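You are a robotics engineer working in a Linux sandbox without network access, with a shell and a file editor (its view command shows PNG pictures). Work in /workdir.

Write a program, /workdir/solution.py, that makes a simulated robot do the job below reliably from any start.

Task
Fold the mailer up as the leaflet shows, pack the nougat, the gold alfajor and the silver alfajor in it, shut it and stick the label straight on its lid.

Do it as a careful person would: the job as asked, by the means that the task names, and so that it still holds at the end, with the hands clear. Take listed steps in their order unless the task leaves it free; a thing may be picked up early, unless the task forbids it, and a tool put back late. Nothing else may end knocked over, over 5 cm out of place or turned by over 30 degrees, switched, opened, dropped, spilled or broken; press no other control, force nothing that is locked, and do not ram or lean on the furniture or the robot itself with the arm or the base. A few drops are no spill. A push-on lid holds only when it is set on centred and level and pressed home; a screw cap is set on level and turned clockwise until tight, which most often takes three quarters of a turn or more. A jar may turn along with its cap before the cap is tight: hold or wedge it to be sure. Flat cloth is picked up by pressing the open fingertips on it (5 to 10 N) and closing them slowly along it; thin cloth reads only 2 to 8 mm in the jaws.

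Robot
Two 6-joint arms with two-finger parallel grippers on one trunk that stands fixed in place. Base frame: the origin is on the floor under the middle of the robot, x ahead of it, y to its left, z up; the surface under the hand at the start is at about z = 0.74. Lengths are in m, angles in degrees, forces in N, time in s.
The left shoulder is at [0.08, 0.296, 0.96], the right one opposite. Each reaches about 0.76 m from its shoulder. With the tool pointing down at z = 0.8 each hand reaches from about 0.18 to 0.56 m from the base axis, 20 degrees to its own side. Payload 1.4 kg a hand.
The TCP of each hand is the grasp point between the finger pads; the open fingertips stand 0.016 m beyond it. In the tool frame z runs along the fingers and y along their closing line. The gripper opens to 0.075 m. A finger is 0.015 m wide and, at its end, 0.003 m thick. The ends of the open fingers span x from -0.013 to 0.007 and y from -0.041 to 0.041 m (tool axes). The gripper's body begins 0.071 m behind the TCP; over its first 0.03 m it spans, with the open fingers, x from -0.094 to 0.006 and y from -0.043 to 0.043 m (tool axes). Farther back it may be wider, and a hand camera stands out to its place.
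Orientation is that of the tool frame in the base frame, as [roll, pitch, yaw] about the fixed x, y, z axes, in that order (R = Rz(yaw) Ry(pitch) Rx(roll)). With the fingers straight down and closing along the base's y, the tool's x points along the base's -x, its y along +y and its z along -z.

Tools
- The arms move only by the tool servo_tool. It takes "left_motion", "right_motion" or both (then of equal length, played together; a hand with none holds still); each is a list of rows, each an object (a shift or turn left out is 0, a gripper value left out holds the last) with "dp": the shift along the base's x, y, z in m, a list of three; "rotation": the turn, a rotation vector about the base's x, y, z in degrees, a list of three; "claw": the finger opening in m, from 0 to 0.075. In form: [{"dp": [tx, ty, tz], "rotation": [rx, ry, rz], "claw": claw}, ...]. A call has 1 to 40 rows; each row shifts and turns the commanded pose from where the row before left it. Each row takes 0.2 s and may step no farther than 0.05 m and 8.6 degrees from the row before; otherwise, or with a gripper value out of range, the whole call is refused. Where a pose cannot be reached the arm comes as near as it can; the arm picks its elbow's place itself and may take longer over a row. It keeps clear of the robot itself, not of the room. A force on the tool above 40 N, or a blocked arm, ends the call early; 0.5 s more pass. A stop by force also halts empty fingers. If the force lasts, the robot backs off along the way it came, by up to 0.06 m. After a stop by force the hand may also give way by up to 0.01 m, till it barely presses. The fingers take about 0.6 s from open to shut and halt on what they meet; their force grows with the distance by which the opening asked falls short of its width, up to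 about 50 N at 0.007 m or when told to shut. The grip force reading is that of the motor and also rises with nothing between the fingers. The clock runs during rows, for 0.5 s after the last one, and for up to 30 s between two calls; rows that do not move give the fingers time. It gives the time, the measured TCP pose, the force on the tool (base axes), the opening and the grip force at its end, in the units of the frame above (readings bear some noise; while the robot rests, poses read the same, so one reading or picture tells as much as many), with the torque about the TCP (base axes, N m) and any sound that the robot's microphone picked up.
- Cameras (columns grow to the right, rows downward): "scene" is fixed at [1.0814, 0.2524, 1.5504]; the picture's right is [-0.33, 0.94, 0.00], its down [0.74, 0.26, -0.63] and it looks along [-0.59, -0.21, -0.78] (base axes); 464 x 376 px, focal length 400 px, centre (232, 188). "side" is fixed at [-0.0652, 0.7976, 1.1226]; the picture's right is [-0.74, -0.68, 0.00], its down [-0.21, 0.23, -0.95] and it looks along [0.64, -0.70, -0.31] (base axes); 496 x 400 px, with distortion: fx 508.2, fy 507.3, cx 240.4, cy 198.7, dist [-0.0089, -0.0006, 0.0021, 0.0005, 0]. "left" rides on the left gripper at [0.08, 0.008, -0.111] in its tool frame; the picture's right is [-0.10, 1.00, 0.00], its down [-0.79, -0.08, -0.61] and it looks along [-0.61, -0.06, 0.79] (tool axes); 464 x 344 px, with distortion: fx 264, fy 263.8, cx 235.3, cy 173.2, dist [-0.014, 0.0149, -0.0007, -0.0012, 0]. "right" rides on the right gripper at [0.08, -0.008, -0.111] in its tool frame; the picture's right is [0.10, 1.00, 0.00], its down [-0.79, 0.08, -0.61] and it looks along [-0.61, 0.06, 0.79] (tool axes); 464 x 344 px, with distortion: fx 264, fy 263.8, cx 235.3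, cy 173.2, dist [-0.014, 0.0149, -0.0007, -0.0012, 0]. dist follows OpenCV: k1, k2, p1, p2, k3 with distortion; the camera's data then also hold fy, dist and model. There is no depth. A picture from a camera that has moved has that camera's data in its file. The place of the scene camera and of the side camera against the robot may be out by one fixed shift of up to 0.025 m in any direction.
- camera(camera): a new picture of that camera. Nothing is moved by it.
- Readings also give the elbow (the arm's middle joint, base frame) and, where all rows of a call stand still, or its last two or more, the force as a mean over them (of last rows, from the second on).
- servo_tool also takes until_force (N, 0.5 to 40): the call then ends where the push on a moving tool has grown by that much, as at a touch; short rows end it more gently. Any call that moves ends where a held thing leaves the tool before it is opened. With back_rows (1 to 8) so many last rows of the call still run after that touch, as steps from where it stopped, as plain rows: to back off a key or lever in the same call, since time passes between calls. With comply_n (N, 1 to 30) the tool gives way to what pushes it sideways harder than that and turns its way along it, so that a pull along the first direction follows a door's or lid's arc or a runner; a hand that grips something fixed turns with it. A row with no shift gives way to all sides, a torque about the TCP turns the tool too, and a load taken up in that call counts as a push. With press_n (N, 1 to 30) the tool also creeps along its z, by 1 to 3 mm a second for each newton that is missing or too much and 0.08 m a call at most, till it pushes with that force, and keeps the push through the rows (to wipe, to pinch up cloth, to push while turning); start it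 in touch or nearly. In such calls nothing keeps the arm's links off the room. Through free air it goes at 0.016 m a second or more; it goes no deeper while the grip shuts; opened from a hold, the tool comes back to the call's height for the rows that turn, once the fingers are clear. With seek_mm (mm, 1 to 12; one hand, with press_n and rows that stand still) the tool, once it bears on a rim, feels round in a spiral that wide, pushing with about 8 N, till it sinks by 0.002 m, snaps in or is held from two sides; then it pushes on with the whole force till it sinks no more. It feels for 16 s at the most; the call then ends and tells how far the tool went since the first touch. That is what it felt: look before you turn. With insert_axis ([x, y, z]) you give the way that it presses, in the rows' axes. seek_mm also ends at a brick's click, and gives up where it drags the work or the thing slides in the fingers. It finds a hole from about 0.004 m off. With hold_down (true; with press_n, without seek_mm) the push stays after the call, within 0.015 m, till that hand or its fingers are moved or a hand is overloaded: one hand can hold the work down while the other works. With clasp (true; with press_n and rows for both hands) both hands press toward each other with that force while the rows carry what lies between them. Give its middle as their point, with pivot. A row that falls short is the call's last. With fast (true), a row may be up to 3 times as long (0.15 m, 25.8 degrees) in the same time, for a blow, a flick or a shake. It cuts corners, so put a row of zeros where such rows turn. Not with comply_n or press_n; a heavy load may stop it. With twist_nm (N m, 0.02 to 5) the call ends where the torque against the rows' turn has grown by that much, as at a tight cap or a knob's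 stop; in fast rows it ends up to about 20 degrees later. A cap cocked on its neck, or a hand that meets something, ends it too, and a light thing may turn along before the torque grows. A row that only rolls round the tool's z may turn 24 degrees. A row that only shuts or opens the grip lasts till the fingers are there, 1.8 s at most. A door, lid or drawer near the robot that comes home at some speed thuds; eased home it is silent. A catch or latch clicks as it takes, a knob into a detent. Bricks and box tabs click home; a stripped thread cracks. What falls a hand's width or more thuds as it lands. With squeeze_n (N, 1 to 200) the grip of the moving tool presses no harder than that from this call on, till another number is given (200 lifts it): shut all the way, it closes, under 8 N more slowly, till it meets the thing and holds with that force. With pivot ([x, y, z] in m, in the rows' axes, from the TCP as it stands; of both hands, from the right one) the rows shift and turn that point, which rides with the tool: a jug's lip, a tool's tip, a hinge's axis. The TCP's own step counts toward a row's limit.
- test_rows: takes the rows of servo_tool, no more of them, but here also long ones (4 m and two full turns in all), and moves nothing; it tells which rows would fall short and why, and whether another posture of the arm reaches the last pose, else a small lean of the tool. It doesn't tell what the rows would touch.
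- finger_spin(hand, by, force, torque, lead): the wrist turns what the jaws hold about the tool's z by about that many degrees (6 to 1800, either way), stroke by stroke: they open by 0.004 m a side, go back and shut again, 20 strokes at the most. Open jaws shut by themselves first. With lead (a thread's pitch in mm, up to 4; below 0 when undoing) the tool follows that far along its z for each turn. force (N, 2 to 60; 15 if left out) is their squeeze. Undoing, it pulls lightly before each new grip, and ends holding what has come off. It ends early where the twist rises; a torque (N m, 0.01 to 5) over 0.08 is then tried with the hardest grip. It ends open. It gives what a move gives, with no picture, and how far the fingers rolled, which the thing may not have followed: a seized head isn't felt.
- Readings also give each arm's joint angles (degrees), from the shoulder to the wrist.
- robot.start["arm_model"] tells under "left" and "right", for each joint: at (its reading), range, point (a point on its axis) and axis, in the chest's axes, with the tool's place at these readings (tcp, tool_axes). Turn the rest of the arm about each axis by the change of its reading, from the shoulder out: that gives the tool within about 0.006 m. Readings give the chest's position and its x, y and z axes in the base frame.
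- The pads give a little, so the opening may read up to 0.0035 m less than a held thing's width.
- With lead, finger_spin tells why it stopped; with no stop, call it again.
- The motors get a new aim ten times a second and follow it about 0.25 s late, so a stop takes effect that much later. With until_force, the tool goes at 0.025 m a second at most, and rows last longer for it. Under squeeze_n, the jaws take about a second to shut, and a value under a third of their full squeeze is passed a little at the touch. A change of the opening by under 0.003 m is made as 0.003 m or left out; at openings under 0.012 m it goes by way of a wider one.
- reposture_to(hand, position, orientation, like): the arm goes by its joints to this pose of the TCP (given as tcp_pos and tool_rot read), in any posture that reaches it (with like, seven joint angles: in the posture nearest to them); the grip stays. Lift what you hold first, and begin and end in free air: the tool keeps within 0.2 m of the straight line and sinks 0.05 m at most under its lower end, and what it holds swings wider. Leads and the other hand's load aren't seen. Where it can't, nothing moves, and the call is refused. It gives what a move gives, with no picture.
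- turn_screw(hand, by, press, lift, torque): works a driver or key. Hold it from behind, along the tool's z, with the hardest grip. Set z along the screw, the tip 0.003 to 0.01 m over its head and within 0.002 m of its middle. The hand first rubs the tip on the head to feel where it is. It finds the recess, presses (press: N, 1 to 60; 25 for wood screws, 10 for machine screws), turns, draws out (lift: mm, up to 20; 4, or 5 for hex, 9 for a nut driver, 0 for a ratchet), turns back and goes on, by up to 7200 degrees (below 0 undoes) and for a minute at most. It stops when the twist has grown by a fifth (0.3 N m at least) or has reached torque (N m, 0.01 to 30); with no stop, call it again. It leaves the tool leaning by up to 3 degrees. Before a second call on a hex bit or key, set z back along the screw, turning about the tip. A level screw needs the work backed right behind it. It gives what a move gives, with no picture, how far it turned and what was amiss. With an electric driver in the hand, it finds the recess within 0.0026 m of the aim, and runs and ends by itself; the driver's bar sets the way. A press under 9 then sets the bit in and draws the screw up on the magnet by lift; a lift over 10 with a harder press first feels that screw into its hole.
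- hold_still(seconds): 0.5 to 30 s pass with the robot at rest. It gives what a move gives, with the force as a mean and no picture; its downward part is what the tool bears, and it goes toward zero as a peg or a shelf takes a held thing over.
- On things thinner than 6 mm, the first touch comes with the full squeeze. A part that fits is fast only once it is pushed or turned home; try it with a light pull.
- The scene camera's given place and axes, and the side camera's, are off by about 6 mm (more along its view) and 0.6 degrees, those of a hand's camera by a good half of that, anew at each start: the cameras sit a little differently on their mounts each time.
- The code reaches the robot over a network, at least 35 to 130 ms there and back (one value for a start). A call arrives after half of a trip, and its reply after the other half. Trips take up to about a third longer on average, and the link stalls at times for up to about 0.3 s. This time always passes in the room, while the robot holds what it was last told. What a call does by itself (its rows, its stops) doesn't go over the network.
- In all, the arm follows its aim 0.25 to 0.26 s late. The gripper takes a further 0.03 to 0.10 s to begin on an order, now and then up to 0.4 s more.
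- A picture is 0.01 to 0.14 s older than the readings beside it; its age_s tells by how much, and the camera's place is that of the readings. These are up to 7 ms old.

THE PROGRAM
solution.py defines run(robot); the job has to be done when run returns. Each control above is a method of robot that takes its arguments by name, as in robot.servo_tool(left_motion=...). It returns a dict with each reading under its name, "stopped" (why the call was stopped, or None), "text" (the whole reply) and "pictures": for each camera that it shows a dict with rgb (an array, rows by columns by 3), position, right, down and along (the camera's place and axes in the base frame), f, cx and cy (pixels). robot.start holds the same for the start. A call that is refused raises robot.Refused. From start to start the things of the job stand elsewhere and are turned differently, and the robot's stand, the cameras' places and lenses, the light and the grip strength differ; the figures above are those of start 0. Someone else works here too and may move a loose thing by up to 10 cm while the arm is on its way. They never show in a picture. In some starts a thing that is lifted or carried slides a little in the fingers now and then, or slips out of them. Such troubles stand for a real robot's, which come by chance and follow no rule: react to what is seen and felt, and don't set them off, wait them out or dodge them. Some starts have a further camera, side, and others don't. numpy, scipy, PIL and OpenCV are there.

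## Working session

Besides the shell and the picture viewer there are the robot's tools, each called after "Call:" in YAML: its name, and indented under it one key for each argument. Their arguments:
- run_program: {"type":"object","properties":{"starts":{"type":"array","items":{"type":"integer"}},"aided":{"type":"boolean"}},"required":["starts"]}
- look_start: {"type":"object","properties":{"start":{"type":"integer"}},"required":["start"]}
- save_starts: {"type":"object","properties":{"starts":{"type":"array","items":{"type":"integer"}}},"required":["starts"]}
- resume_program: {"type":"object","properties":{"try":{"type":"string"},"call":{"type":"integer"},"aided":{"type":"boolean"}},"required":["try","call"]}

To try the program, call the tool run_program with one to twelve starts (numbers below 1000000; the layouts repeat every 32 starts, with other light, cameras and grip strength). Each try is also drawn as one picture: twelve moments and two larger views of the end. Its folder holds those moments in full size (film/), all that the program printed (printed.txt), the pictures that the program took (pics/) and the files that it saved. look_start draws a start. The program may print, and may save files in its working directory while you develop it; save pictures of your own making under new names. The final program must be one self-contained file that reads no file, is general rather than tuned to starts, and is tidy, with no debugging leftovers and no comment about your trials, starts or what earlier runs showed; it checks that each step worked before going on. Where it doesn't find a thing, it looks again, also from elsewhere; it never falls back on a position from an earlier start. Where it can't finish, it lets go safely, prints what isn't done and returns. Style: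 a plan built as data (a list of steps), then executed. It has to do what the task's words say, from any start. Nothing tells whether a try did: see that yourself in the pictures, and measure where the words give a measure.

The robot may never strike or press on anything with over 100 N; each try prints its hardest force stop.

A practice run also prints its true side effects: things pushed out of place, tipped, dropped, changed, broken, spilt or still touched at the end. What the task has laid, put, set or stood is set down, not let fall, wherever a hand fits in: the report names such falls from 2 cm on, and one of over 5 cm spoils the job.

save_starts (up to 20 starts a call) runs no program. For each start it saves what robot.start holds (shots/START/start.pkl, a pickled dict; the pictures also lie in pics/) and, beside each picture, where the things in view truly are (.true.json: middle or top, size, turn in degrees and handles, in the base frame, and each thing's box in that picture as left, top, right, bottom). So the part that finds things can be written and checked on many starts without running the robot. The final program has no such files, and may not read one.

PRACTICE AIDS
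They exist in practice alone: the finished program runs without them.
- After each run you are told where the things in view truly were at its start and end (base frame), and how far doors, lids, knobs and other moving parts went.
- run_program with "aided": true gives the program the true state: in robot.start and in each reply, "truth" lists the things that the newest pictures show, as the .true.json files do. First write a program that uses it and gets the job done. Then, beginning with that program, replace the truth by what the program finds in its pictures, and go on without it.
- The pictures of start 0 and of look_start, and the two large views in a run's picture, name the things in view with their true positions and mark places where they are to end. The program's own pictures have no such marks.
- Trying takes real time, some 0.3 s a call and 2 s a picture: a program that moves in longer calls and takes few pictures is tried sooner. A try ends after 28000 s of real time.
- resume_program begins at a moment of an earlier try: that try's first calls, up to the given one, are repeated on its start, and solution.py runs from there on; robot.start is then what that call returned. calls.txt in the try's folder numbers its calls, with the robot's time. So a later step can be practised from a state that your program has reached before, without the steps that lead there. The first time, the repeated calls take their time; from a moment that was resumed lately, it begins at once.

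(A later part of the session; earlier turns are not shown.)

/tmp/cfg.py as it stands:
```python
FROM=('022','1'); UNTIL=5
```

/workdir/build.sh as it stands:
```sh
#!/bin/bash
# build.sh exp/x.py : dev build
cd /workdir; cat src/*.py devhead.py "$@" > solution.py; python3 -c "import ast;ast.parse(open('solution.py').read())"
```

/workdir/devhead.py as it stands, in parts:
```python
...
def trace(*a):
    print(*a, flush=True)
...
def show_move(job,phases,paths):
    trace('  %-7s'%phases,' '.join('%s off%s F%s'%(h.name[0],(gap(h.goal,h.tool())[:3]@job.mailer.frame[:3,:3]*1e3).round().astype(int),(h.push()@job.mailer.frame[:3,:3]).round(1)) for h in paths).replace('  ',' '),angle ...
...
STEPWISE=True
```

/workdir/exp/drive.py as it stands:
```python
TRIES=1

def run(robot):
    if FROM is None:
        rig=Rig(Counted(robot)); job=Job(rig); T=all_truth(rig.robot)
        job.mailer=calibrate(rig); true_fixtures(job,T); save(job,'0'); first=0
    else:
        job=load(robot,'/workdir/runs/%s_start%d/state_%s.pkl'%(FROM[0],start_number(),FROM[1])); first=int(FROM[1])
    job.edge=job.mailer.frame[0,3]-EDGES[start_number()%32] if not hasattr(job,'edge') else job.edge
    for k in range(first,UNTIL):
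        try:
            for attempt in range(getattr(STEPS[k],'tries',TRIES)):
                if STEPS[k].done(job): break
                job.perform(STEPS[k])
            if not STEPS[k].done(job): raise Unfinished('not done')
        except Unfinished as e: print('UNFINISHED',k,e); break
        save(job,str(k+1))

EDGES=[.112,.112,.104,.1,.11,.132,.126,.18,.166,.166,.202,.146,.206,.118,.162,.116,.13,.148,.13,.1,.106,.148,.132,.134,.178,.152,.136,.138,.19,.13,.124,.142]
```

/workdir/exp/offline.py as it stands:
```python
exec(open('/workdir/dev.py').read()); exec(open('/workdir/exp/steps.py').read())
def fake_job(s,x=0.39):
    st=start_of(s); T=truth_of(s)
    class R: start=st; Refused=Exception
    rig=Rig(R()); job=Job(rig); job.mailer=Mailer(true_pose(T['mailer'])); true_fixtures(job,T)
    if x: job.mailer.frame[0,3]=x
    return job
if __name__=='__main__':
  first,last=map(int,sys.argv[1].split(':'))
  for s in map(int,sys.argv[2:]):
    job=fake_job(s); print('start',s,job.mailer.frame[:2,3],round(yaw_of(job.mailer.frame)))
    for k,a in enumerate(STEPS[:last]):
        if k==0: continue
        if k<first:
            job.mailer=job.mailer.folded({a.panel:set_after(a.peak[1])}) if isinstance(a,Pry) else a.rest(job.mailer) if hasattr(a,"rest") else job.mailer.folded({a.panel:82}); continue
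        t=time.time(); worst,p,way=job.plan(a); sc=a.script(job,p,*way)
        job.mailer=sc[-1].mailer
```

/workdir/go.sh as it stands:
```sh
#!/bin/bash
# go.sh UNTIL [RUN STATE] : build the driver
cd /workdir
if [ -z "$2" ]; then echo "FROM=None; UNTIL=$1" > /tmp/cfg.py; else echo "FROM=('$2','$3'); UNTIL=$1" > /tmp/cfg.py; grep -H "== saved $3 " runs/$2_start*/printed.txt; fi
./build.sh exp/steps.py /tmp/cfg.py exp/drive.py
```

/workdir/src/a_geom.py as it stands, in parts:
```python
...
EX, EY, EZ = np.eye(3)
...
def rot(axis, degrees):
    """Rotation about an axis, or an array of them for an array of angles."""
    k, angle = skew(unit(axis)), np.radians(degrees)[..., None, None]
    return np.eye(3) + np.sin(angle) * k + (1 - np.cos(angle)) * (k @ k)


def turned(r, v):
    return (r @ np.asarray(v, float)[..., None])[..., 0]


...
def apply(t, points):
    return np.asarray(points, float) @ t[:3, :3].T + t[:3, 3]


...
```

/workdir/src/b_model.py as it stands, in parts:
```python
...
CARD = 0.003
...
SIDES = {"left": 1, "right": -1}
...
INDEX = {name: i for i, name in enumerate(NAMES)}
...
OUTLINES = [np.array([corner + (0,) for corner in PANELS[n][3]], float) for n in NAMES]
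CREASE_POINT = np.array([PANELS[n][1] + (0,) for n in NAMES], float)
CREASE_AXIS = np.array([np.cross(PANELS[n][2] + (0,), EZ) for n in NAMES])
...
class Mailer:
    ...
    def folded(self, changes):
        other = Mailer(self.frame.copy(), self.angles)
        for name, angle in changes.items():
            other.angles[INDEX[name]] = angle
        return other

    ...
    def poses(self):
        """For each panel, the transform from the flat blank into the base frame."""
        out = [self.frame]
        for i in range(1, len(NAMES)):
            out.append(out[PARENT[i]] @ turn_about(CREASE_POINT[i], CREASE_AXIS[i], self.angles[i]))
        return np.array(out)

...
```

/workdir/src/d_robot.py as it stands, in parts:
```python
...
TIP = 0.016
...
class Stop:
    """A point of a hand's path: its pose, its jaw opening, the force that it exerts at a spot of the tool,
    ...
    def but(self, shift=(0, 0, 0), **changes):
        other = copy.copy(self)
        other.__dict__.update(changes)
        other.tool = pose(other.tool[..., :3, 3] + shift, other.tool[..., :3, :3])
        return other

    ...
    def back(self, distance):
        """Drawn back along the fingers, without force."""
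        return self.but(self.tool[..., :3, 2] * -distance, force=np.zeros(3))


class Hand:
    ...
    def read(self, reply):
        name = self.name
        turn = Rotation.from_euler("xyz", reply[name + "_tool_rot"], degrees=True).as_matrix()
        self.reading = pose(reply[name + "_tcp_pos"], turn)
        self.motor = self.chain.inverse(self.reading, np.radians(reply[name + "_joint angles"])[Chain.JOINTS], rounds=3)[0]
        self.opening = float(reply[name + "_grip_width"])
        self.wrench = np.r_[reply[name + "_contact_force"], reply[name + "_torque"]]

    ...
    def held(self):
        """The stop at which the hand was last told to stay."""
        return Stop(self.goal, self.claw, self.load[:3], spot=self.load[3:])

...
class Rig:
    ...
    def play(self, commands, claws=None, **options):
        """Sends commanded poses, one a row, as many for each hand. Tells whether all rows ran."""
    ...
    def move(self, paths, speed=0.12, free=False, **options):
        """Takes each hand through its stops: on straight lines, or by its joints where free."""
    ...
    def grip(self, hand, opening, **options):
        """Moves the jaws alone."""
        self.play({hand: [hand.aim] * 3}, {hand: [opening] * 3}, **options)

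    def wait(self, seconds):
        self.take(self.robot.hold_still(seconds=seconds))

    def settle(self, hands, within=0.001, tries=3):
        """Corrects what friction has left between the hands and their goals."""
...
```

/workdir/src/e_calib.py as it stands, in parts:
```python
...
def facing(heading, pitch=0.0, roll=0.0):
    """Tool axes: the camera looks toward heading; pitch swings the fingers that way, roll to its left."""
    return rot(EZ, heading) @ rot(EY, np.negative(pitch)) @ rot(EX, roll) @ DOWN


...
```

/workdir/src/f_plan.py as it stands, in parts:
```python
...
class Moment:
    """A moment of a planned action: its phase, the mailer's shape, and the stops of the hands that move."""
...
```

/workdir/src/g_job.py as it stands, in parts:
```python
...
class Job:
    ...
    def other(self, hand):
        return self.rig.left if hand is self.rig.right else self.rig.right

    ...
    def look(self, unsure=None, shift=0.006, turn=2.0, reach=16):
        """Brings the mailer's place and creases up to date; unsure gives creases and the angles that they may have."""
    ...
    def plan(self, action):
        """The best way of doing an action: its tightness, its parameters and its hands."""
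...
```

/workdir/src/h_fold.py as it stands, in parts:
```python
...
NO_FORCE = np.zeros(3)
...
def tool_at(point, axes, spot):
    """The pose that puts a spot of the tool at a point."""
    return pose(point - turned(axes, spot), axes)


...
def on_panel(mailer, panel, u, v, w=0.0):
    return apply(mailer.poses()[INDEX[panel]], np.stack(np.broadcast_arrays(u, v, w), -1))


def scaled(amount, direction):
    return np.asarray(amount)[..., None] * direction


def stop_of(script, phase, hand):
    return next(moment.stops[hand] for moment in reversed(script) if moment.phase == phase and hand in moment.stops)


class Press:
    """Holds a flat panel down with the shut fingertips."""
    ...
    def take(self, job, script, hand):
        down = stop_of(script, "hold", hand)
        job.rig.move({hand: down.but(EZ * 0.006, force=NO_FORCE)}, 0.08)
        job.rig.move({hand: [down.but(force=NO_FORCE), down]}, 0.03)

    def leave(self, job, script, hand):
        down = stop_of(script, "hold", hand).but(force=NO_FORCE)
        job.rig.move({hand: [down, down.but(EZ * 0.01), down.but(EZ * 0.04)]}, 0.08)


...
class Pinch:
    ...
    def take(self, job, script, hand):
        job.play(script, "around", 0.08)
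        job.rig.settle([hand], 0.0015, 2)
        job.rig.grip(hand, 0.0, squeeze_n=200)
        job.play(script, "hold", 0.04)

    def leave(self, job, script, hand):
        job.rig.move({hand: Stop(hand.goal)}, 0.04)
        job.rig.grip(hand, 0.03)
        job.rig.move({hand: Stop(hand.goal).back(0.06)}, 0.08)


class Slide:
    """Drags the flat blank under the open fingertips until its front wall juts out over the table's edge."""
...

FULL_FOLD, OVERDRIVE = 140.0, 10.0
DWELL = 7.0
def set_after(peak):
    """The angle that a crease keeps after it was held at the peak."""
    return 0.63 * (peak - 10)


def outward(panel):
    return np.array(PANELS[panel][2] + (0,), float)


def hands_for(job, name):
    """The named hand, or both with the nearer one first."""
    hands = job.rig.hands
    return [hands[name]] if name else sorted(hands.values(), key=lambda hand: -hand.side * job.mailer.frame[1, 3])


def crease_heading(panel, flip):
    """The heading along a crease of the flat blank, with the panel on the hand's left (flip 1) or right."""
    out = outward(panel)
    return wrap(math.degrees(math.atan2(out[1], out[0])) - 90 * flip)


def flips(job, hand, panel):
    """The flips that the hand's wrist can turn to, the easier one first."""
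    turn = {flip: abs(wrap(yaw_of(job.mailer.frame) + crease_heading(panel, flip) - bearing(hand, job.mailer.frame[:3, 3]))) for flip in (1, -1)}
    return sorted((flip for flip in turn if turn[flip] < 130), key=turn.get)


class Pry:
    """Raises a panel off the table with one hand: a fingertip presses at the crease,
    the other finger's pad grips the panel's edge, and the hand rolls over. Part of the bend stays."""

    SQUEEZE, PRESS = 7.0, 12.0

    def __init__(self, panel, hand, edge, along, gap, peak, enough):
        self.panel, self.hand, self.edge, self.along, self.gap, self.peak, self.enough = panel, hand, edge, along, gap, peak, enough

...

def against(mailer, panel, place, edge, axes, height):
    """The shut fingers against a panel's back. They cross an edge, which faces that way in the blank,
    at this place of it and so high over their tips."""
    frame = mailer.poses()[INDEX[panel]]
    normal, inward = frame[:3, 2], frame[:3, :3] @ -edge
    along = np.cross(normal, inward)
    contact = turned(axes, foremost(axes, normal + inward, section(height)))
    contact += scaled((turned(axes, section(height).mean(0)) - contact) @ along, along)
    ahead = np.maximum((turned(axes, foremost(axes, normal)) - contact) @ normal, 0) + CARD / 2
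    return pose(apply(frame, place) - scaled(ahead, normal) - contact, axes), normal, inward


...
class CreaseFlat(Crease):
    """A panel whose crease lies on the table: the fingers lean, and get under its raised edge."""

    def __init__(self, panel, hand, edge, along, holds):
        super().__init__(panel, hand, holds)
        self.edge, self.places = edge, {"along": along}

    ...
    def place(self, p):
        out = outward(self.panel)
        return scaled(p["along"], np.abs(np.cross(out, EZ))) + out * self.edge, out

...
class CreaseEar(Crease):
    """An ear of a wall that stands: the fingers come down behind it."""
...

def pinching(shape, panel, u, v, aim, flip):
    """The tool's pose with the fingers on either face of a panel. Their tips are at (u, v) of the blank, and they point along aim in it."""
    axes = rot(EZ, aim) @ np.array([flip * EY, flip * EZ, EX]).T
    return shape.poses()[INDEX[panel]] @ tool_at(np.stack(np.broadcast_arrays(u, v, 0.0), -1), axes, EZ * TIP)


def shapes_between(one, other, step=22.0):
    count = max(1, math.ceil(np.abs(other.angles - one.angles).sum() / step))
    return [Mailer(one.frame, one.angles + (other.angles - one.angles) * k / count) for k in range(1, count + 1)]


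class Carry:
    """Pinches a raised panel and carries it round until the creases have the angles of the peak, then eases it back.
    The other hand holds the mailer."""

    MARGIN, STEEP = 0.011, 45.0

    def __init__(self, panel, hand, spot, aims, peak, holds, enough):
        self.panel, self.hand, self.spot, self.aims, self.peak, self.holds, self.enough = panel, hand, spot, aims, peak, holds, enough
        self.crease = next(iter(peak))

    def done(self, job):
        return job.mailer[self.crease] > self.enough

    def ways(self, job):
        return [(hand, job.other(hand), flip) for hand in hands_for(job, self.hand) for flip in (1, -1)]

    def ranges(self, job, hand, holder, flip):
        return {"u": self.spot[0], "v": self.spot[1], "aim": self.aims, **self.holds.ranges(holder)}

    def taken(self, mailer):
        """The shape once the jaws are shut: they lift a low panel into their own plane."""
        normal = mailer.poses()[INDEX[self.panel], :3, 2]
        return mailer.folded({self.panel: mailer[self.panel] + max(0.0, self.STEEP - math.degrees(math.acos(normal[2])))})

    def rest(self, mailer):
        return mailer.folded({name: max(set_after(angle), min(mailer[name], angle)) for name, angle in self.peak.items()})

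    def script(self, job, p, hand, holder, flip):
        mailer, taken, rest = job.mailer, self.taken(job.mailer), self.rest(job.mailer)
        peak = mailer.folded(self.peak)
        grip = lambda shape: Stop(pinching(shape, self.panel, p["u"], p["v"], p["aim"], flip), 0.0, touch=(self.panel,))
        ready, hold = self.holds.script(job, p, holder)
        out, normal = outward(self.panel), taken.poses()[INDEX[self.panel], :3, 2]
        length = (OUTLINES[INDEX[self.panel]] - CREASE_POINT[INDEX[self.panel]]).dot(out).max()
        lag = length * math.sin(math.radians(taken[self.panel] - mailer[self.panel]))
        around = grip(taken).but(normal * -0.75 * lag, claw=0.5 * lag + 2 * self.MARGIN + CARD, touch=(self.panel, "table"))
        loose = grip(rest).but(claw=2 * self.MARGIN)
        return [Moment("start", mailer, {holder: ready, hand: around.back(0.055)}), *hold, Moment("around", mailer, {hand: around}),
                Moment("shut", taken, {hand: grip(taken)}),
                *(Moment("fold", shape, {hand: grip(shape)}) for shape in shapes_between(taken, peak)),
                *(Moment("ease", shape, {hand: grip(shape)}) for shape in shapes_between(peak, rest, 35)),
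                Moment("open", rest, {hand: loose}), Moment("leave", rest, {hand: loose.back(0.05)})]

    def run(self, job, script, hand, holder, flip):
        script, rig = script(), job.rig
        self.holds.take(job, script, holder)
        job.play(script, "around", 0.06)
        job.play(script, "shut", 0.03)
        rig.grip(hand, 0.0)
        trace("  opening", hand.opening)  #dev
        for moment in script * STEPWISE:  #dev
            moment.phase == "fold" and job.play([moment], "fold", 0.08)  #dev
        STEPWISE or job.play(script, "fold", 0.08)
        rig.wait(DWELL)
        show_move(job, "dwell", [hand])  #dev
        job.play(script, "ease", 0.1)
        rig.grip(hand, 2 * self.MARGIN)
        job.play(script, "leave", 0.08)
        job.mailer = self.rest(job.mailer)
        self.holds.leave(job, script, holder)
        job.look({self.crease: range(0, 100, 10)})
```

Call:
resume_program:
  try: "019_start14"
  call: 25
  aided: true

```text
start 14: the program ran to its end; ended at 198 s after 77 calls; force stops 0; side effects: none; picture: runs/029_start14/film.png
truly, at the start (base frame, m): mailer middle [0.456, 0.097, 0.741], turned -85.0 degrees; nougat middle [0.643, 0.29, 0.748], turned -30.0 degrees; mailer inside top [0.46, 0.097, 0.743], turned -85.0 degrees; gold alfajor middle [0.465, -0.243, 0.749], turned -52.0 degrees; silver alfajor middle [0.514, -0.333, 0.749], turned 104.0 degrees; label middle [0.549, -0.16, 0.815], turned -93.0 degrees; mailer front wall middle [0.366, 0.089, 0.741], turned to -0.0 degrees (shut 90.0, open 0.0); mailer left front ear middle [0.358, 0.193, 0.741], turned to -0.0 degrees (shut 90.0, open 0.0); mailer right inner wall middle [0.473, -0.102, 0.741], turned to 0.0 degrees (shut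 90.0, open 0.0); mailer left outer wall middle [0.445, 0.216, 0.741], turned to -0.0 degrees (shut 90.0, open 0.0); mailer right front ear middle [0.376, -0.015, 0.741], turned to -0.0 degrees (shut 90.0, open 0.0); mailer right wall top middle [0.469, -0.063, 0.741], turned to 0.0 degrees (shut 90.0, open 0.0); mailer left wall top middle [0.442, 0.256, 0.741], turned to 0.0 degrees (shut 90.0, open 0.0); mailer right outer wall middle [0.466, -0.023, 0.741], turned to -0.0 degrees (shut 90.0, open 0.0); mailer left inner wall middle [0.439, 0.295, 0.741], turned to 0.0 degrees (shut 90.0, open 0.0); label feeder middle [0.59, -0.163, 0.777], turned -93.0 degrees
truly, at the end (base frame, m): mailer middle [0.461, 0.099, 0.742], turned -85.0 degrees; nougat middle [0.643, 0.29, 0.748], turned -30.0 degrees; mailer inside top [0.465, 0.099, 0.743], turned -85.0 degrees; gold alfajor middle [0.465, -0.243, 0.749], turned -52.0 degrees; silver alfajor middle [0.514, -0.333, 0.749], turned 104.0 degrees; label middle [0.549, -0.16, 0.815], turned -93.0 degrees; mailer front wall middle [0.371, 0.091, 0.742], turned to 0.1 degrees (shut 90.0, open 0.0); mailer left front ear middle [0.363, 0.194, 0.742], turned to 0.4 degrees (shut 90.0, open 0.0); mailer left outer wall middle [0.45, 0.218, 0.742], turned to 0.0 degrees (shut 90.0, open 0.0); mailer right front ear middle [0.381, -0.013, 0.742], turned to 0.3 degrees (shut 90.0, open 0.0); mailer left wall top middle [0.447, 0.258, 0.742], turned to -0.0 degrees (shut 90.0, open 0.0); mailer back wall middle [0.551, 0.106, 0.742], turned to -0.0 degrees (shut 90.0, open 0.0); mailer right outer wall middle [0.471, -0.021, 0.742], turned to 0.1 degrees (shut 90.0, open 0.0); mailer left inner wall middle [0.444, 0.297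, 0.742], turned to -0.0 degrees (shut 90.0, open 0.0); mailer left back ear middle [0.541, 0.21, 0.742], turned to 0.7 degrees (shut 90.0, open 0.0); mailer right wall top middle [0.475, -0.061, 0.742], turned to -0.1 degrees (shut 90.0, open 0.0)
truly, parts that move: mailer front wall turns from 90 (shut) to 0 (open) degrees: -0 at the start, -0 to 13.7 on the way, 0.1 at the end; mailer left front ear turns from 90 (shut) to 0 (open) degrees: -0 at the start, -0 to 0.5 on the way, 0.4 at the end; mailer right inner wall turns from 90 (shut) to 0 (open) degrees: 0 at the start, 0 to 0 on the way, 0 at the end; mailer left outer wall turns from 90 (shut) to 0 (open) degrees: -0 at the start, -0 to 0.2 on the way, 0 at the end; mailer right front ear turns from 90 (shut) to 0 (open) degrees: -0 at the start, -0 to 0.3 on the way, 0.3 at the end; mailer right wall top turns from 90 (shut) to 0 (open) degrees: 0 at the start, -0.1 to 0 on the way, -0.1 at the end; mailer left wall top turns from 90 (shut) to 0 (open) degrees: 0 at the start, 0 to 0 on the way, -0 at the end; mailer right outer wall turns from 90 (shut) to 0 (open) degrees: -0 at the start, -0 to 0.2 on the way, 0.1 at the end
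flip -1 pitch 8 tilt -3.3 gap 5 sq 7 press 12: z [ 2.  -1.5] open 63.7 | 63.7 5.0 f6  | 63.7 4.6 f14 
flip -1 pitch 22 tilt -3.3 gap 5 sq 7 press 12: z [ 0.3 -2.2] open 66.0 | 66.0 6.5 f6  | 55.1 0.1  
flip -1 pitch 35 tilt -3.3 gap 5 sq 7 press 12: z [-0.5 -2.7] open 66.7 | 66.7 9.2 f6  | 66.7 9.7 f14 
flip -1 pitch 0 tilt -3.3 gap 5 sq 7 press 12: z [ 2.2 -1.5] open 65.3 | 65.3 7.8 f6  | 65.3 7.9 f14 
flip -1 pitch -15 tilt -3.3 gap 5 sq 7 press 12: z [ 1.5 -1.3] open 69.0 | 69.0 5.9 f6  | 69.0 5.2 f13 
flip -1 pitch 22 tilt -6.0 gap 5 sq 7 press 12: z [ 3.8 -2.3] open 56.8
flip -1 pitch 8 tilt -6.0 gap 5 sq 7 press 12: z [ 5.1 -1.9] open 57.1
flip -1 pitch 22 tilt -3.3 gap 5 sq 12 press 16: z [ 0.  -2.6] open 63.4 | 63.4 7.7 f6 Lbe1  | 55.4 0.2 Lbe1 Lfe0 
flip -1 pitch 8 tilt -1.0 gap 5 sq 7 press 12: z [ 0.6 -0.1] open 69.3 | 69.3 7.4 f6 Lbe1  | 55.1 0.1 Lbe1
```

```bash
cd /workdir; python3 - <<'E'
s=open('src/h_fold.py').read()
i=s.index('class Pry:'); j=s.index('def against(')
new='''def length_of(panel):
    """How far a panel reaches from its crease, without its tabs."""
    return (OUTLINES[INDEX[panel]] - CREASE_POINT[INDEX[panel]]).dot(outward(panel)).max() - 0.004 * panel.endswith("inner")


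class Pry:
    """Raises a panel off the table with one hand: a fingertip presses at the crease,
    the other finger's pad grips the panel's edge, and the hand rolls over. Part of the bend stays."""

    SQUEEZE, PRESS, tries = 7.0, 12.0, 8

    def __init__(self, panel, hand, along, rolls, enough):
        self.panel, self.hand, self.along, self.rolls, self.enough = panel, hand, along, rolls, enough

    def done(self, job):
        return job.mailer[self.panel] > self.enough

    def ways(self, job):
        return [(hand, flip, roll) for roll in self.rolls for hand in hands_for(job, self.hand) for flip in flips(job, hand, self.panel)]

    def ranges(self, job, *way):
        return {"side": (-1, 1), "along": self.along, "pitch": (-12, 2, 14), "end pitch": (-25, 2, 40), "tilt": (0.4, 1.4)}

    def script(self, job, p, hand, flip, roll):
        mailer, out, i = job.mailer, outward(self.panel), INDEX[self.panel]
        frame, begin = mailer.frame[:3, :3], max(mailer[self.panel], 0)
        reach = length_of(self.panel) * math.cos(math.radians(begin))
        opening = min(0.075, reach + 0.009)
        spare = float(np.clip(opening - reach, 0.0045, 0.007))
        tilt = math.degrees(CARD / opening) + p["tilt"] if begin < 5 else 0.0
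        along = p["along"] * (np.sign(p["side"]) if self.panel == "front" else 1)
        pivot = apply(mailer.frame, CREASE_POINT[i] + scaled(along, np.abs(np.cross(out, EZ))) + out * (reach + spare - opening) + EZ * CARD / 2)

        def stop(angle, claw):
            pitch = p["pitch"] + (p["end pitch"] - p["pitch"]) * max(0.0, angle - 12) / (roll - 12)
            axes = frame @ rot(CREASE_AXIS[i], angle - tilt) @ facing(crease_heading(self.panel, flip), pitch)
            tip = np.stack(np.broadcast_arrays(np.clip(pitch * 0.002, -0.007, 0.007), -flip * claw / 2, TIP), -1)
            return Stop(tool_at(pivot, axes, tip), claw, -self.PRESS * EZ, ("all", "table"), tip)

        down, left = stop(0, opening), mailer.folded({self.panel: set_after(begin + roll)})
        off = stop(roll, opening).but(force=NO_FORCE)
        return [Moment("start", mailer, {hand: down.but(EZ * 0.045, force=NO_FORCE, touch=(self.panel,))}),
                Moment("near", mailer, {hand: down.but(EZ * 0.007, force=NO_FORCE)}),
                Moment("press", mailer, {hand: down.but(force=NO_FORCE)}), Moment("press", mailer, {hand: down}),
                *(Moment("roll", mailer.folded({self.panel: begin + angle}), {hand: stop(angle, opening - spare - 0.002)}) for angle in np.linspace(0, roll, 6)[1:]),
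                Moment("leave", left, {hand: off}), Moment("leave", left, {hand: off.but(EZ * 0.012)}),
                Moment("leave", left, {hand: stop(roll / 2, opening).but(EZ * 0.05, force=NO_FORCE)})]

    def run(self, job, script, hand, flip, roll):
        script, rig = script(), job.rig
        opening = stop_of(script, "press", hand).claw
        empty = opening - 0.021
        job.play(script, "near", 0.08)
        rig.settle([hand], 0.001, 2)
        job.play(script, "press", 0.03)
        rig.grip(hand, empty, squeeze_n=self.SQUEEZE)
        trace("  opening", hand.opening, opening)  #dev
        if hand.opening > empty + 0.003:
            job.play(script, "roll", 0.08, jaws=False)
            if hand.opening > empty + 0.003:
                rig.wait(4.0)
                job.mailer = script[-1].mailer
            trace("  opening", hand.opening)  #dev
            rig.grip(hand, opening, squeeze_n=200)
            job.play(script, "leave", 0.1)
        else:
            rig.move({hand: [hand.held().but(force=NO_FORCE), script[0].stops[hand]]}, 0.08, squeeze_n=200)
        job.look({self.panel: range(0, 50, 8)}, shift=0.01)


'''
s=s[:i]+new+s[j:]
s=s.replace("length = (OUTLINES[INDEX[self.panel]] - CREASE_POINT[INDEX[self.panel]]).dot(out).max()\n        lag = length *","lag = length_of(self.panel) *").replace("out, normal = outward(self.panel), taken.poses()","normal = taken.poses()")
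s=s.replace('''    def __init__(self, panel, hand, edge, along, holds):
        super().__init__(panel, hand, holds)
        self.edge, self.places = edge, {"along": along}''','''    def __init__(self, panel, hand, along, holds):
        super().__init__(panel, hand, holds)
        self.places = {"along": along}''').replace("+ out * self.edge, out","+ CREASE_POINT[INDEX[self.panel]] + out * length_of(self.panel), out")
open('src/h_fold.py','w').write(s)
E
cat > exp/steps.py <<'E'
def span(side,*values): return sorted(SIDES[side]*v for v in values)
def ON_STRIP(side): return Press("base",(-0.04,0.04),span(side,0.0,0.22))
ON_BASE=Press("base",(-0.03,0.04),(-0.15,0.15))
def OTHER(side): return "left" if side=="right" else "right"
def front_ear(side): return CreaseEar(side+" front ear",side,ON_STRIP(OTHER(side)))
def back_ear(side): return [Pry(side+" back ear",None,(0.075,0.085,0.098),(56,46,38),20),
   CreaseFlat(side+" back ear",side,(0.075,0.085,0.098),ON_BASE)]
STEPS=[Slide(),
       Pry("front",None,(0.025,0.04,0.06),(48,40,32),14),
       CreaseFlat("front",None,(-0.062,0.062),ON_BASE),
       front_ear("left"),front_ear("right"),*back_ear("right"),*back_ear("left"),
       ]
TRIES=1
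E
sed -i 's/set_after(a.peak\[1\])/set_after(a.rolls[1])/' exp/offline.py
time python3 exp/offline.py 1:9 14 2>&1 | cut -c1-260; ./go.sh 9 022 1
```

```text
start 14 [0.39  0.097] 5
PLAN Pry front ['left', -1, 48] cost 0.05 worst 0.04 1 side=0.316 along=0.0407 pitch=2.31 end pitch=16.7 tilt=1.4 call 0
PLAN CreaseFlat front ['left', 'right', -1] cost 3.29 worst 1.08 3 heading=-93.8 pitch=8.99 roll=10 turn=-0.942 end pitch=25 end roll=25.1 along=-0.0431 hold u=-0.00704 hold v=-0.15 hold heading=6.17 hold pitch=26.6 hold roll=23.6 call 0
  key start ['right', 'left'] [(0.0, 0), (0.0, 0), (0.0, 0), (1.08, 0), (0.0, 0), (0.0, 0), (0.0, 0)] []
PLAN CreaseEar left front ear ['left', 'right'] cost 0.05 worst 0.09 1 heading=54.5 pitch=9.64 roll=-8.79 turn=-13.8 end pitch=13.2 end roll=3.34 out=0.0356 hold u=0.0264 hold v=-0.177 hold heading=65.2 hold pitch=17.8 hold roll=-1.34 call 0
PLAN CreaseEar right front ear ['right', 'left'] cost 0.10 worst 0.22 1 heading=69.4 pitch=19.8 roll=-9.12 turn=-8.21 end pitch=18.6 end roll=5.59 out=0.0358 hold u=0.0129 hold v=0.202 hold heading=-63.4 hold pitch=10.7 hold roll=-2.28 call 0
PLAN Pry right back ear ['left', -1, 56] cost 0.18 worst 0.05 1 side=0.801 along=0.0824 pitch=12.6 end pitch=1.54 tilt=0.4 call 0
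PLAN CreaseFlat right back ear ['right', 'left', -1] cost 0.11 worst 0.00 1 heading=-8.69 pitch=22.6 roll=26.5 turn=5.65 end pitch=16.9 end roll=1.74 along=0.0837 hold u=-0.000418 hold v=0.145 hold heading=26.6 hold pitch=11.2 hold roll=0.718 call 0
PLAN Pry left back ear ['left', 1, 56] cost 0.46 worst 0.26 1 side=-0.387 along=0.0969 pitch=2.22 end pitch=17 tilt=1.4 call 0
PLAN CreaseFlat left back ear ['left', 'right', 1] cost 0.10 worst 0.00 1 heading=-0.0584 pitch=1.55 roll=-25.9 turn=-7.73 end pitch=10.6 end roll=0.103 along=0.0851 hold u=0.000738 hold v=-0.15 hold heading=31.8 hold pitch=20.4 hold roll=11.1 call 0
runs/022_start14/printed.txt:== saved 1 call 47 sim 75 real 41
real	0m20.992s
user	0m20.183s
sys	0m0.932s
```

Call:
resume_program:
  try: "022_start14"
  call: 47
  aided: true

```text
start 14: the program ran to its end; ended at 199 s after 64 calls; force stops 0; side effects: none; picture: runs/030_start14/film.png
truly, at the start (base frame, m): mailer middle [0.456, 0.097, 0.741], turned -85.0 degrees; nougat middle [0.643, 0.29, 0.748], turned -30.0 degrees; mailer inside top [0.46, 0.097, 0.743], turned -85.0 degrees; gold alfajor middle [0.465, -0.243, 0.749], turned -52.0 degrees; silver alfajor middle [0.514, -0.333, 0.749], turned 104.0 degrees; label middle [0.549, -0.16, 0.815], turned -93.0 degrees; mailer front wall middle [0.366, 0.089, 0.741], turned to -0.0 degrees (shut 90.0, open 0.0); mailer left front ear middle [0.358, 0.193, 0.741], turned to -0.0 degrees (shut 90.0, open 0.0); mailer right inner wall middle [0.473, -0.102, 0.741], turned to 0.0 degrees (shut 90.0, open 0.0); mailer left outer wall middle [0.445, 0.216, 0.741], turned to -0.0 degrees (shut 90.0, open 0.0); mailer right front ear middle [0.376, -0.015, 0.741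], turned to -0.0 degrees (shut 90.0, open 0.0); mailer right wall top middle [0.469, -0.063, 0.741], turned to 0.0 degrees (shut 90.0, open 0.0); mailer left wall top middle [0.442, 0.256, 0.741], turned to 0.0 degrees (shut 90.0, open 0.0); mailer right outer wall middle [0.466, -0.023, 0.741], turned to -0.0 degrees (shut 90.0, open 0.0); mailer left inner wall middle [0.439, 0.295, 0.741], turned to 0.0 degrees (shut 90.0, open 0.0); label feeder middle [0.59, -0.163, 0.777], turned -93.0 degrees
truly, at the end (base frame, m): mailer middle [0.45, 0.085, 0.741], turned -107.0 degrees; nougat middle [0.643, 0.29, 0.748], turned -30.0 degrees; mailer inside top [0.454, 0.084, 0.743], turned -107.0 degrees; gold alfajor middle [0.465, -0.243, 0.749], turned -52.0 degrees; silver alfajor middle [0.514, -0.333, 0.749], turned 104.0 degrees; label middle [0.549, -0.16, 0.815], turned -93.0 degrees; mailer right outer wall middle [0.415, -0.029, 0.742], turned to 0.0 degrees (shut 90.0, open 0.0); mailer right front ear middle [0.337, 0.011, 0.756], turned to 0.2 degrees (shut 90.0, open 0.0); mailer right wall top middle [0.403, -0.068, 0.742], turned to 0.7 degrees (shut 90.0, open 0.0); mailer left front ear middle [0.398, 0.21, 0.756], turned to 0.0 degrees (shut 90.0, open 0.0); mailer front wall middle [0.367, 0.111, 0.756], turned to 24.3 degrees (shut 90.0, open 0.0); mailer right back ear middle [0.505, -0.04, 0.742], turned to 1.0 degrees (shut 90.0, open 0.0); mailer right inner wall middle [0.392, -0.105, 0.742], turned to 0.0 degrees (shut 90.0, open 0.0); mailer left outer wall middle [0.485, 0.2, 0.742], turned to 0.1 degrees (shut 90.0, open 0.0); mailer back wall middle [0.537, 0.059, 0.741], turned to -0.0 degrees (shut 90.0, open 0.0); mailer left wall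 top middle [0.496, 0.238, 0.742], turned to -0.1 degrees (shut 90.0, open 0.0)
truly, parts that move: mailer front wall turns from 90 (shut) to 0 (open) degrees: -0 at the start, -0 to 50.9 on the way, 24.3 at the end; mailer left front ear turns from 90 (shut) to 0 (open) degrees: -0 at the start, -0 to -0 on the way, 0 at the end; mailer right inner wall turns from 90 (shut) to 0 (open) degrees: 0 at the start, 0 to 0 on the way, 0 at the end; mailer left outer wall turns from 90 (shut) to 0 (open) degrees: -0 at the start, -0 to 0.1 on the way, 0.1 at the end; mailer right front ear turns from 90 (shut) to 0 (open) degrees: -0 at the start, -0 to 0.2 on the way, 0.2 at the end; mailer right wall top turns from 90 (shut) to 0 (open) degrees: 0 at the start, 0 to 0.7 on the way, 0.7 at the end; mailer left wall top turns from 90 (shut) to 0 (open) degrees: 0 at the start, -0.1 to 0 on the way, -0.1 at the end; mailer right outer wall turns from 90 (shut) to 0 (open) degrees: -0 at the start, -0.1 to 0.1 on the way, 0 at the end
M[0.391, 0.101, 0.742] 3
  touch   l off[-1 1 1] F[ 0.3 -0. -0.3] f23 M[0.391, 0.101, 0.742] 3
  sweep   l off[1 3 3] F[ 2.6 -0.4 0.4] f24 M[0.392, 0.101, 0.742] 3
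  sweep   l off[1 3 0] F[ 2.3 -0.4 0.4] f38 M[0.393, 0.101, 0.742] 3
  sweep   l off[-2 5 0] F[ 2.5 -0.9 -0. ] f46 M[0.397, 0.101, 0.742] 2
  sweep   l off[-7 14 -1] F[ 3.1 -2. -0.4] f45 M[0.411, 0.1, 0.742] -3
  sweep   l off[-14 19 -5] F[ 4.5 -2.8 -1.5] f51 M[0.422, 0.098, 0.742] -6
  sweep   l off[-31 22 -12] F[ 9.6 -4.9 -8.8] f50 M[0.422, 0.098, 0.742] -7
  sweep   l off[-31 29 -22] F[ 8.8 -7. -8. ] f41 Rt0 M[0.453, 0.086, 0.742] -17
  sweep   l off[-63 36 -39] F[ 8.9 -4.1 -2.9] f19 Rt0 M[0.454, 0.086, 0.742] -17
  sweep   l off[-75 37 -40] F[11.1 -5.2 -7.4] f11 Rt1 M[0.455, 0.086, 0.742] -17
  dwell   l off[-75 37 -40] F[11.4 -5.1 -7.4] f11 Rt1 M[0.455, 0.086, 0.742] -17
  back    l off[ 0 1 -1] F[-0.3 0.  1.2] f24 Rbe1 Rlidw1 Rt1 M[0.455, 0.086, 0.742] -17
  look [(23, 400), (9, 180), (6, 238)] err -53.8 11.1 16.5 f 81/24
== saved 3 call 87 sim 160 real 87
PLAN CreaseEar left front ear ['left', 'right'] cost 0.11 worst 0.14 1 heading=-113 pitch=10.3 roll=4.77 turn=0.366 end pitch=23.4 end roll=9.75 out=0.0363 hold u=0.00375 hold v=-0.0909 hold heading=39.9 hold pitch=8.49 hold roll=4.15 call 87
  look [(14, 270), (17, 180), (3, 225)] err -52.1 10.5 16.3 f 82/24
  behind  l off[1 1 1] F[ 0.3 -0.1 -1.5] f24 Rbe1 Rt1 M[0.45, 0.085, 0.741] -17
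  touch   l off[0 0 1] F[ 0.4 0. -1.9] f24 Rbe1 Rt1 M[0.45, 0.085, 0.741] -17
  sweep   l off[ 8 -2 2] F[ 0.3 0.2 -0.5] f24 Rbe1 Rt1 M[0.45, 0.085, 0.742] -17
  sweep   l off[ 7 -2 2] F[ 0.2 0. -0.5] f24 Rbe1 Rt1 M[0.45, 0.085, 0.742] -17
  sweep   l off[ 7 -3 2] F[ 0.1 -0.3 -0.7] f24 Rbe1 Rt1 M[0.45, 0.085, 0.742] -17
  sweep   l off[ 6 -5 3] F[ 0.3 -0.1 -0.4] f24 Rbe1 Rt1 M[0.45, 0.085, 0.742] -17
  sweep   l off[ 3 -5 3] F[ 0.4 -0.4 -0.8] f24 Rbe1 Rt1 M[0.45, 0.085, 0.742] -17
  sweep   l off[-1 -4 2] F[ 0.4 -0.4 -1.4] f24 Rbe1 Rt1 M[0.45, 0.085, 0.742] -17
  sweep   l off[-2 -3 2] F[ 0.7 -0.7 -1.6] f24 Rbe1 Rt1 M[0.45, 0.085, 0.742] -17
  sweep   l off[-6 -2 -1] F[ 0.1 -0.2 0.1] f24 Rbe1 Rt1 M[0.45, 0.085, 0.742] -17
  sweep   l off[-7 0 -2] F[ 0. -0.1 0.1] f24 Rbe1 Rt1 M[0.45, 0.085, 0.742] -17
  dwell   l off[-7 0 -2] F[ 0. -0.1 0.1] f24 Rbe1 Rt1 M[0.45, 0.085, 0.742] -17
  back    l off[-2 -3 -1] F[0.2 0.7 1.1] f24 Rbe1 Rt1 M[0.45, 0.085, 0.742] -17
  look [(26, 301), (19, 129), (5, 202)] err -46.4 10.9 14.7 f 82/24 Lfe 30/0
UNFINISHED 3 not done
```

```bash
cd /workdir; head -14 runs/030_start14/printed.txt | cut -c1-250; ls runs/030_start14/film; cat runs/030_start14/calls.txt | sed -n '48,90p' | cut -c1-100 | tr '\n' ';' | cut -c1-1500
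```

```text
PLAN Pry front ['left', -1, 48] cost 0.03 worst 0.03 1 side=0.994 along=0.0394 pitch=2.23 end pitch=12.7 tilt=1.4 call 47
  look [(322, 333), (105, 124), (33, 133)] err -1.3 0.0 0.1
  near    l off[-1 -1 1] F[ 0.3 0.4 -1.5]  M[0.392, 0.101, 0.741] 3
  press   l off[-4 1 0] F[ -1.  -0.2 -14.3]  M[0.392, 0.101, 0.741] 3
  opening 0.068 0.075
  roll    l off[0 3 1] F[ -0.2 -1.1 -11.8] f48 M[0.391, 0.101, 0.741] 3
  opening 0.068
  leave   l off[0 0 0] F[ 0.2 -0.4 -0.1] f23 M[0.391, 0.101, 0.742] 3
  look [(305, 318), (93, 111), (37, 132)] err -1.4 -0.4 0.1 f 24/23
== saved 2 call 63 sim 105 real 28
PLAN CreaseFlat front ['left', 'right', -1] cost 4.65 worst 1.10 3 heading=-77.4 pitch=-20 roll=10 turn=4.09 end pitch=40.6 end roll=14.1 along=-0.0259 hold u=-0.0193 hold v=-0.147 hold heading=22.2 hold pitch=1.1 hold roll=34.5 call 63
  key start ['right', 'left'] [(0.0, 0), (0.0, 0), (0.0, 0), (1.04, 0), (0.0, 0), (0.0, 0), (0.0, 0)] []
  key behind ['left'] [(0.0, 0), (1.1, 0), (0.0, 0), (0.0, 0), (0.0, 0)] []
  look [(376, 402), (69, 75), (193, 238)] err -0.7 1.0 0.1 f 25/23
00_75s.png
01_80s.png
02_92s.png
03_101s.png
04_119s.png
05_124s.png
06_139s.png
07_153s.png
08_168s.png
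09_177s.png
10_199s.png
11_199s.png
48 79.5 s servo_tool;49 79.6 s camera;50 79.8 s camera;51 79.9 s camera;52 82.0 s servo_tool;53 83.0 s servo_tool;54 84.0 s servo_tool;55 85.8 s servo_tool;56 91.8 s servo_tool;57 96.0 s servo_tool;58 100.6 s hold_still;59 101.8 s servo_tool;60 104.8 s servo_tool;61 104.9 s camera;62 105.0 s camera;63 105.1 s camera;64 118.7 s servo_tool;65 123.4 s servo_tool;66 123.5 s camera;67 123.6 s camera;68 123.7 s camera;69 125.8 s servo_tool;70 127.4 s servo_tool;71 129.6 s servo_tool;72 131.0 s servo_tool;73 132.0 s servo_tool;74 133.4 s servo_tool;75 135.2 s servo_tool;76 137.0 s servo_tool;77 138.9 s servo_tool;78 140.9 s servo_tool;79 142.7 s servo_tool;80 144.1 s servo_tool;81 145.3 s servo_tool;82 152.9 s hold_still;83 157.1 s servo_tool;84 159.6 s servo_tool;85 159.6 s camera;86 159.7 s camera;87 159.8 s camera;88 165.0 s servo_tool;89 167.6 s servo_tool;90 167.7 s camera;
```

View /workdir/runs/030_start14/film.png

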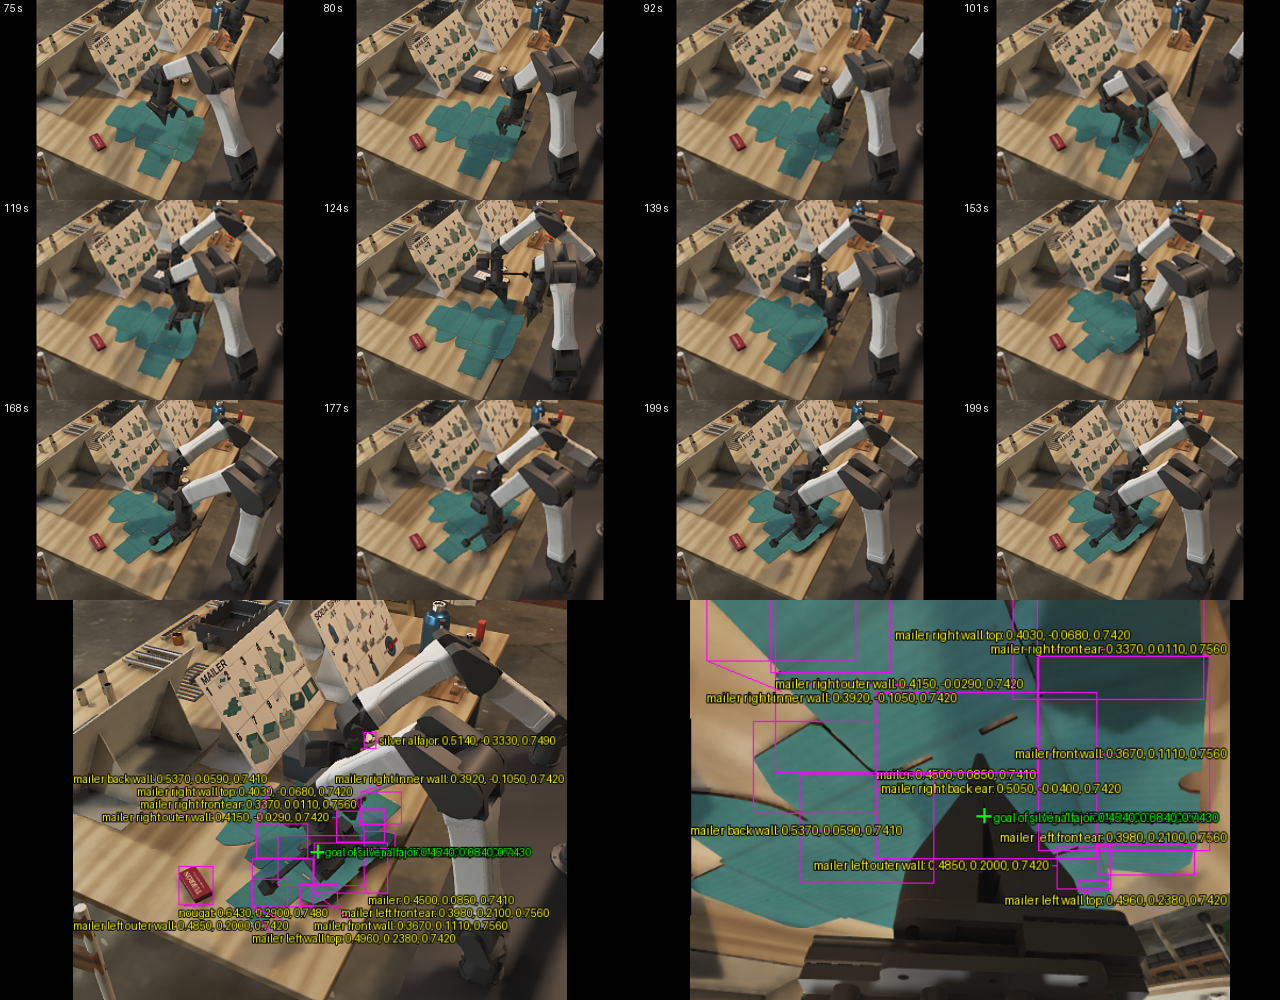

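```bash
cd /workdir
python3 - <<'E'
s=open('src/h_fold.py').read()
i=s.index('def against('); j=s.index('def pinching(')
open('exp/old_crease.py','w').write(s[i:j])
s=s[:i]+s[j:s.index('class Carry:')]
s+='''class Carry:
    """Pinches a raised panel and carries it round until the creases have the angles of the peak, then eases it back.
    The other hand holds the mailer, or else this one presses it down."""

    MARGIN, tries = 0.009, 3

    def __init__(self, panel, hand, spot, aims, lags, peak, holds, enough):
        self.panel, self.hand, self.spot, self.aims, self.lags = panel, hand, spot, aims, lags
        self.peak, self.holds, self.enough, self.crease = peak, holds, enough, next(iter(peak))

    def done(self, job):
        return job.mailer[self.crease] > self.enough

    def ways(self, job):
        return [(hand, flip, lag) for lag in self.lags for hand in hands_for(job, self.hand) for flip in (1, -1)]

    def ranges(self, job, hand, flip, lag):
        return {"u": self.spot[0], "v": self.spot[1], "aim": self.aims, **(self.holds.ranges(job.other(hand)) if self.holds else {})}

    def rest(self, mailer):
        return mailer.folded({name: max(set_after(angle), min(mailer[name], angle)) for name, angle in self.peak.items()})

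    def script(self, job, p, hand, flip, lag):
        mailer, rest, i = job.mailer, self.rest(job.mailer), INDEX[self.panel]
        taken, peak = mailer.folded({self.panel: mailer[self.panel] + lag}), mailer.folded(self.peak)
        radius = (np.stack(np.broadcast_arrays(p["u"], p["v"], 0.0), -1) - CREASE_POINT[i]) @ outward(self.panel)
        force = NO_FORCE if self.holds else -6 * EZ

        def grip(shape):
            tool = pinching(shape, self.panel, p["u"], p["v"], p["aim"], flip)
            foot = on_panel(shape, self.panel, p["u"] - radius * outward(self.panel)[0], p["v"] - radius * outward(self.panel)[1])
            return Stop(tool, 0.0, force, (self.panel,), turned(np.swapaxes(tool[..., :3, :3], -1, -2), foot - tool[..., :3, 3]))

        near, far = np.multiply.outer(math.sin(math.radians(lag)), np.broadcast_arrays(radius, length_of(self.panel)))
        around = grip(taken).but(scaled((near + far) / -2, taken.poses()[i, :3, 2]), claw=far - near + 2 * self.MARGIN + CARD, force=NO_FORCE)
        loose = grip(rest).but(claw=2 * self.MARGIN, force=NO_FORCE)
        clear = length_of(self.panel) - np.min(radius) + 0.01
        start, hold = {hand: around.back(clear)}, []
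        if self.holds:
            start[job.other(hand)], hold = self.holds.script(job, p, job.other(hand))
        return [Moment("start", mailer, start), *hold, Moment("around", mailer, {hand: around}),
                Moment("shut", taken, {hand: grip(taken).but(force=NO_FORCE)}), Moment("fold", taken, {hand: grip(taken)}),
                *(Moment("fold", shape, {hand: grip(shape)}) for shape in shapes_between(taken, peak)),
                *(Moment("ease", shape, {hand: grip(shape)}) for shape in shapes_between(peak, rest, 35)),
                Moment("ease", rest, {hand: loose.but(claw=0.0)}), Moment("leave", rest, {hand: loose}), Moment("leave", rest, {hand: loose.back(clear)})]

    def run(self, job, script, hand, flip, lag):
        script, rig = script(), job.rig
        if self.holds:
            self.holds.take(job, script, job.other(hand))
        job.play(script, "around", 0.06)
        job.play(script, "shut", 0.02)
        rig.grip(hand, 0.0)
        trace("  opening", hand.opening)  #dev
        for moment in script * STEPWISE:  #dev
            moment.phase == "fold" and job.play([moment], "fold", 0.08)  #dev
        STEPWISE or job.play(script, "fold", 0.08)
        rig.wait(DWELL)
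        show_move(job, "dwell", [hand])  #dev
        job.play(script, "ease", 0.1)
        rig.grip(hand, 2 * self.MARGIN)
        job.play(script, "leave", 0.08)
        job.mailer = self.rest(job.mailer)
        if self.holds:
            self.holds.leave(job, script, job.other(hand))
        job.look({self.crease: range(0, 100, 10)}, shift=0.015, turn=4, reach=32)
'''
s=s.replace("FULL_FOLD, OVERDRIVE = 140.0, 10.0","FULL_FOLD = 141.0")
s=s.replace("""        near, far = np.multiply.outer(math.sin(math.radians(lag)), np.broadcast_arrays(radius, length_of(self.panel)))
""","""        near, far = radius * math.sin(math.radians(lag)), length_of(self.panel) * math.sin(math.radians(lag))
""").replace("clear = length_of(self.panel) - np.min(radius) + 0.01","clear = length_of(self.panel) - radius + 0.01 if self.lags[0] else 0.045")
open('src/h_fold.py','w').write(s)
s=open('src/d_robot.py').read()
s=s.replace("return self.but(self.tool[..., :3, 2] * -distance, force=np.zeros(3))","return self.but(self.tool[..., :3, 2] * -np.asarray(distance)[..., None], force=np.zeros(3))")
open('src/d_robot.py','w').write(s)
E
cat > exp/steps.py <<'E'
def span(side,*values): return sorted(SIDES[side]*v for v in values)
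ON_BASE=Press("base",(-0.03,0.04),(-0.2,0.2))
def OTHER(side): return "left" if side=="right" else "right"
def front_ear(side): return Carry(side+" front ear",None,((-0.108,-0.102,-0.095),span(side,0.1,0.108,0.118)),span(side,-50,0,20),(0,25),{side+" front ear":FULL_FOLD},ON_BASE,72)
def back_ear(side): return [Pry(side+" back ear",None,(0.075,0.085,0.098),(56,46,38),40),
   Carry(side+" back ear",None,((0.075,0.088,0.105),span(side,0.095,0.1,0.105)),span(side,-135,-90,-45),(22,32),{side+" back ear":FULL_FOLD},None,72)]
STEPS=[Slide(),
       Pry("front",None,(0.025,0.04,0.06),(48,40,32),33),
       Carry("front",None,((-0.1,-0.09,-0.08),(-0.06,0.06)),(-50,0,50),(22,32),{"front":FULL_FOLD},None,72),
       front_ear("left"),front_ear("right"),*back_ear("right"),*back_ear("left"),
       ]
TRIES=1
E
python3 - <<'E'
s=open('/workdir/exp/offline.py').read()
s=s[:s.index("    for k,a in enumerate")]+'''    for k,a in enumerate(STEPS[:last]):
        if k==0: continue
        if k<first:
            job.mailer=job.mailer.folded({a.panel:a.enough+4}) if isinstance(a,Pry) else a.rest(job.mailer); continue
        for n in range(3):
            t=time.time(); worst,p,way=job.plan(a); sc=a.script(job,p,*way)
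            job.mailer=sc[-1].mailer
            if a.done(job): break
'''
open('/workdir/exp/offline.py','w').write(s)
E
time python3 exp/offline.py 1:9 14 2>&1 | cut -c1-260
```

```text
start 14 [0.39  0.097] 5
PLAN Pry front ['left', -1, 48] cost 0.05 worst 0.04 1 side=0.316 along=0.0407 pitch=2.31 end pitch=16.7 tilt=1.4 call 0
PLAN Pry front ['left', -1, 48] cost 0.14 worst 0.02 1 side=-0.349 along=0.0399 pitch=1.59 end pitch=26.3 tilt=0.7 call 0
PLAN Carry front ['left', 1, 32] cost 2.26 worst 0.38 5 u=-0.0869 v=0.00798 aim=-42.7 call 0
PLAN Carry left front ear ['left', -1, 0] cost 1.63 worst 0.25 2 u=-0.104 v=0.113 aim=-13 hold u=0.0174 hold v=-0.152 hold heading=9.02 hold pitch=10.6 hold roll=-1.78 call 0
PLAN Carry right front ear ['left', 1, 0] cost 1.78 worst 0.25 1 u=-0.105 v=-0.109 aim=-9.37 hold u=0.0394 hold v=-0.2 hold heading=33.8 hold pitch=21.4 hold roll=8.19 call 0
PLAN Pry right back ear ['left', -1, 56] cost 0.18 worst 0.05 1 side=1 along=0.0829 pitch=12.8 end pitch=0.314 tilt=0.4 call 0
PLAN Pry right back ear ['left', -1, 56] cost 0.09 worst 0.01 1 side=0.15 along=0.0838 pitch=9.57 end pitch=1.75 tilt=0.982 call 0
PLAN Carry right back ear ['left', 1, 32] cost 1.98 worst 0.59 5 u=0.105 v=-0.102 aim=69.5 call 0
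PLAN Pry left back ear ['left', 1, 56] cost 0.50 worst 0.27 1 side=-1 along=0.0974 pitch=2.2 end pitch=17 tilt=1.4 call 0
PLAN Pry left back ear ['left', 1, 56] cost 1.51 worst 0.59 1 side=-0.477 along=0.098 pitch=1.25 end pitch=20.2 tilt=0.842 call 0
PLAN Carry left back ear ['left', -1, 22] cost 2.15 worst 0.59 2 u=0.105 v=0.102 aim=-69.5 call 0
real	0m25.896s
user	0m24.958s
sys	0m0.960s
```

```bash
cd /workdir; ./go.sh 9 022 1
```

```text
runs/022_start14/printed.txt:== saved 1 call 47 sim 75 real 41
```

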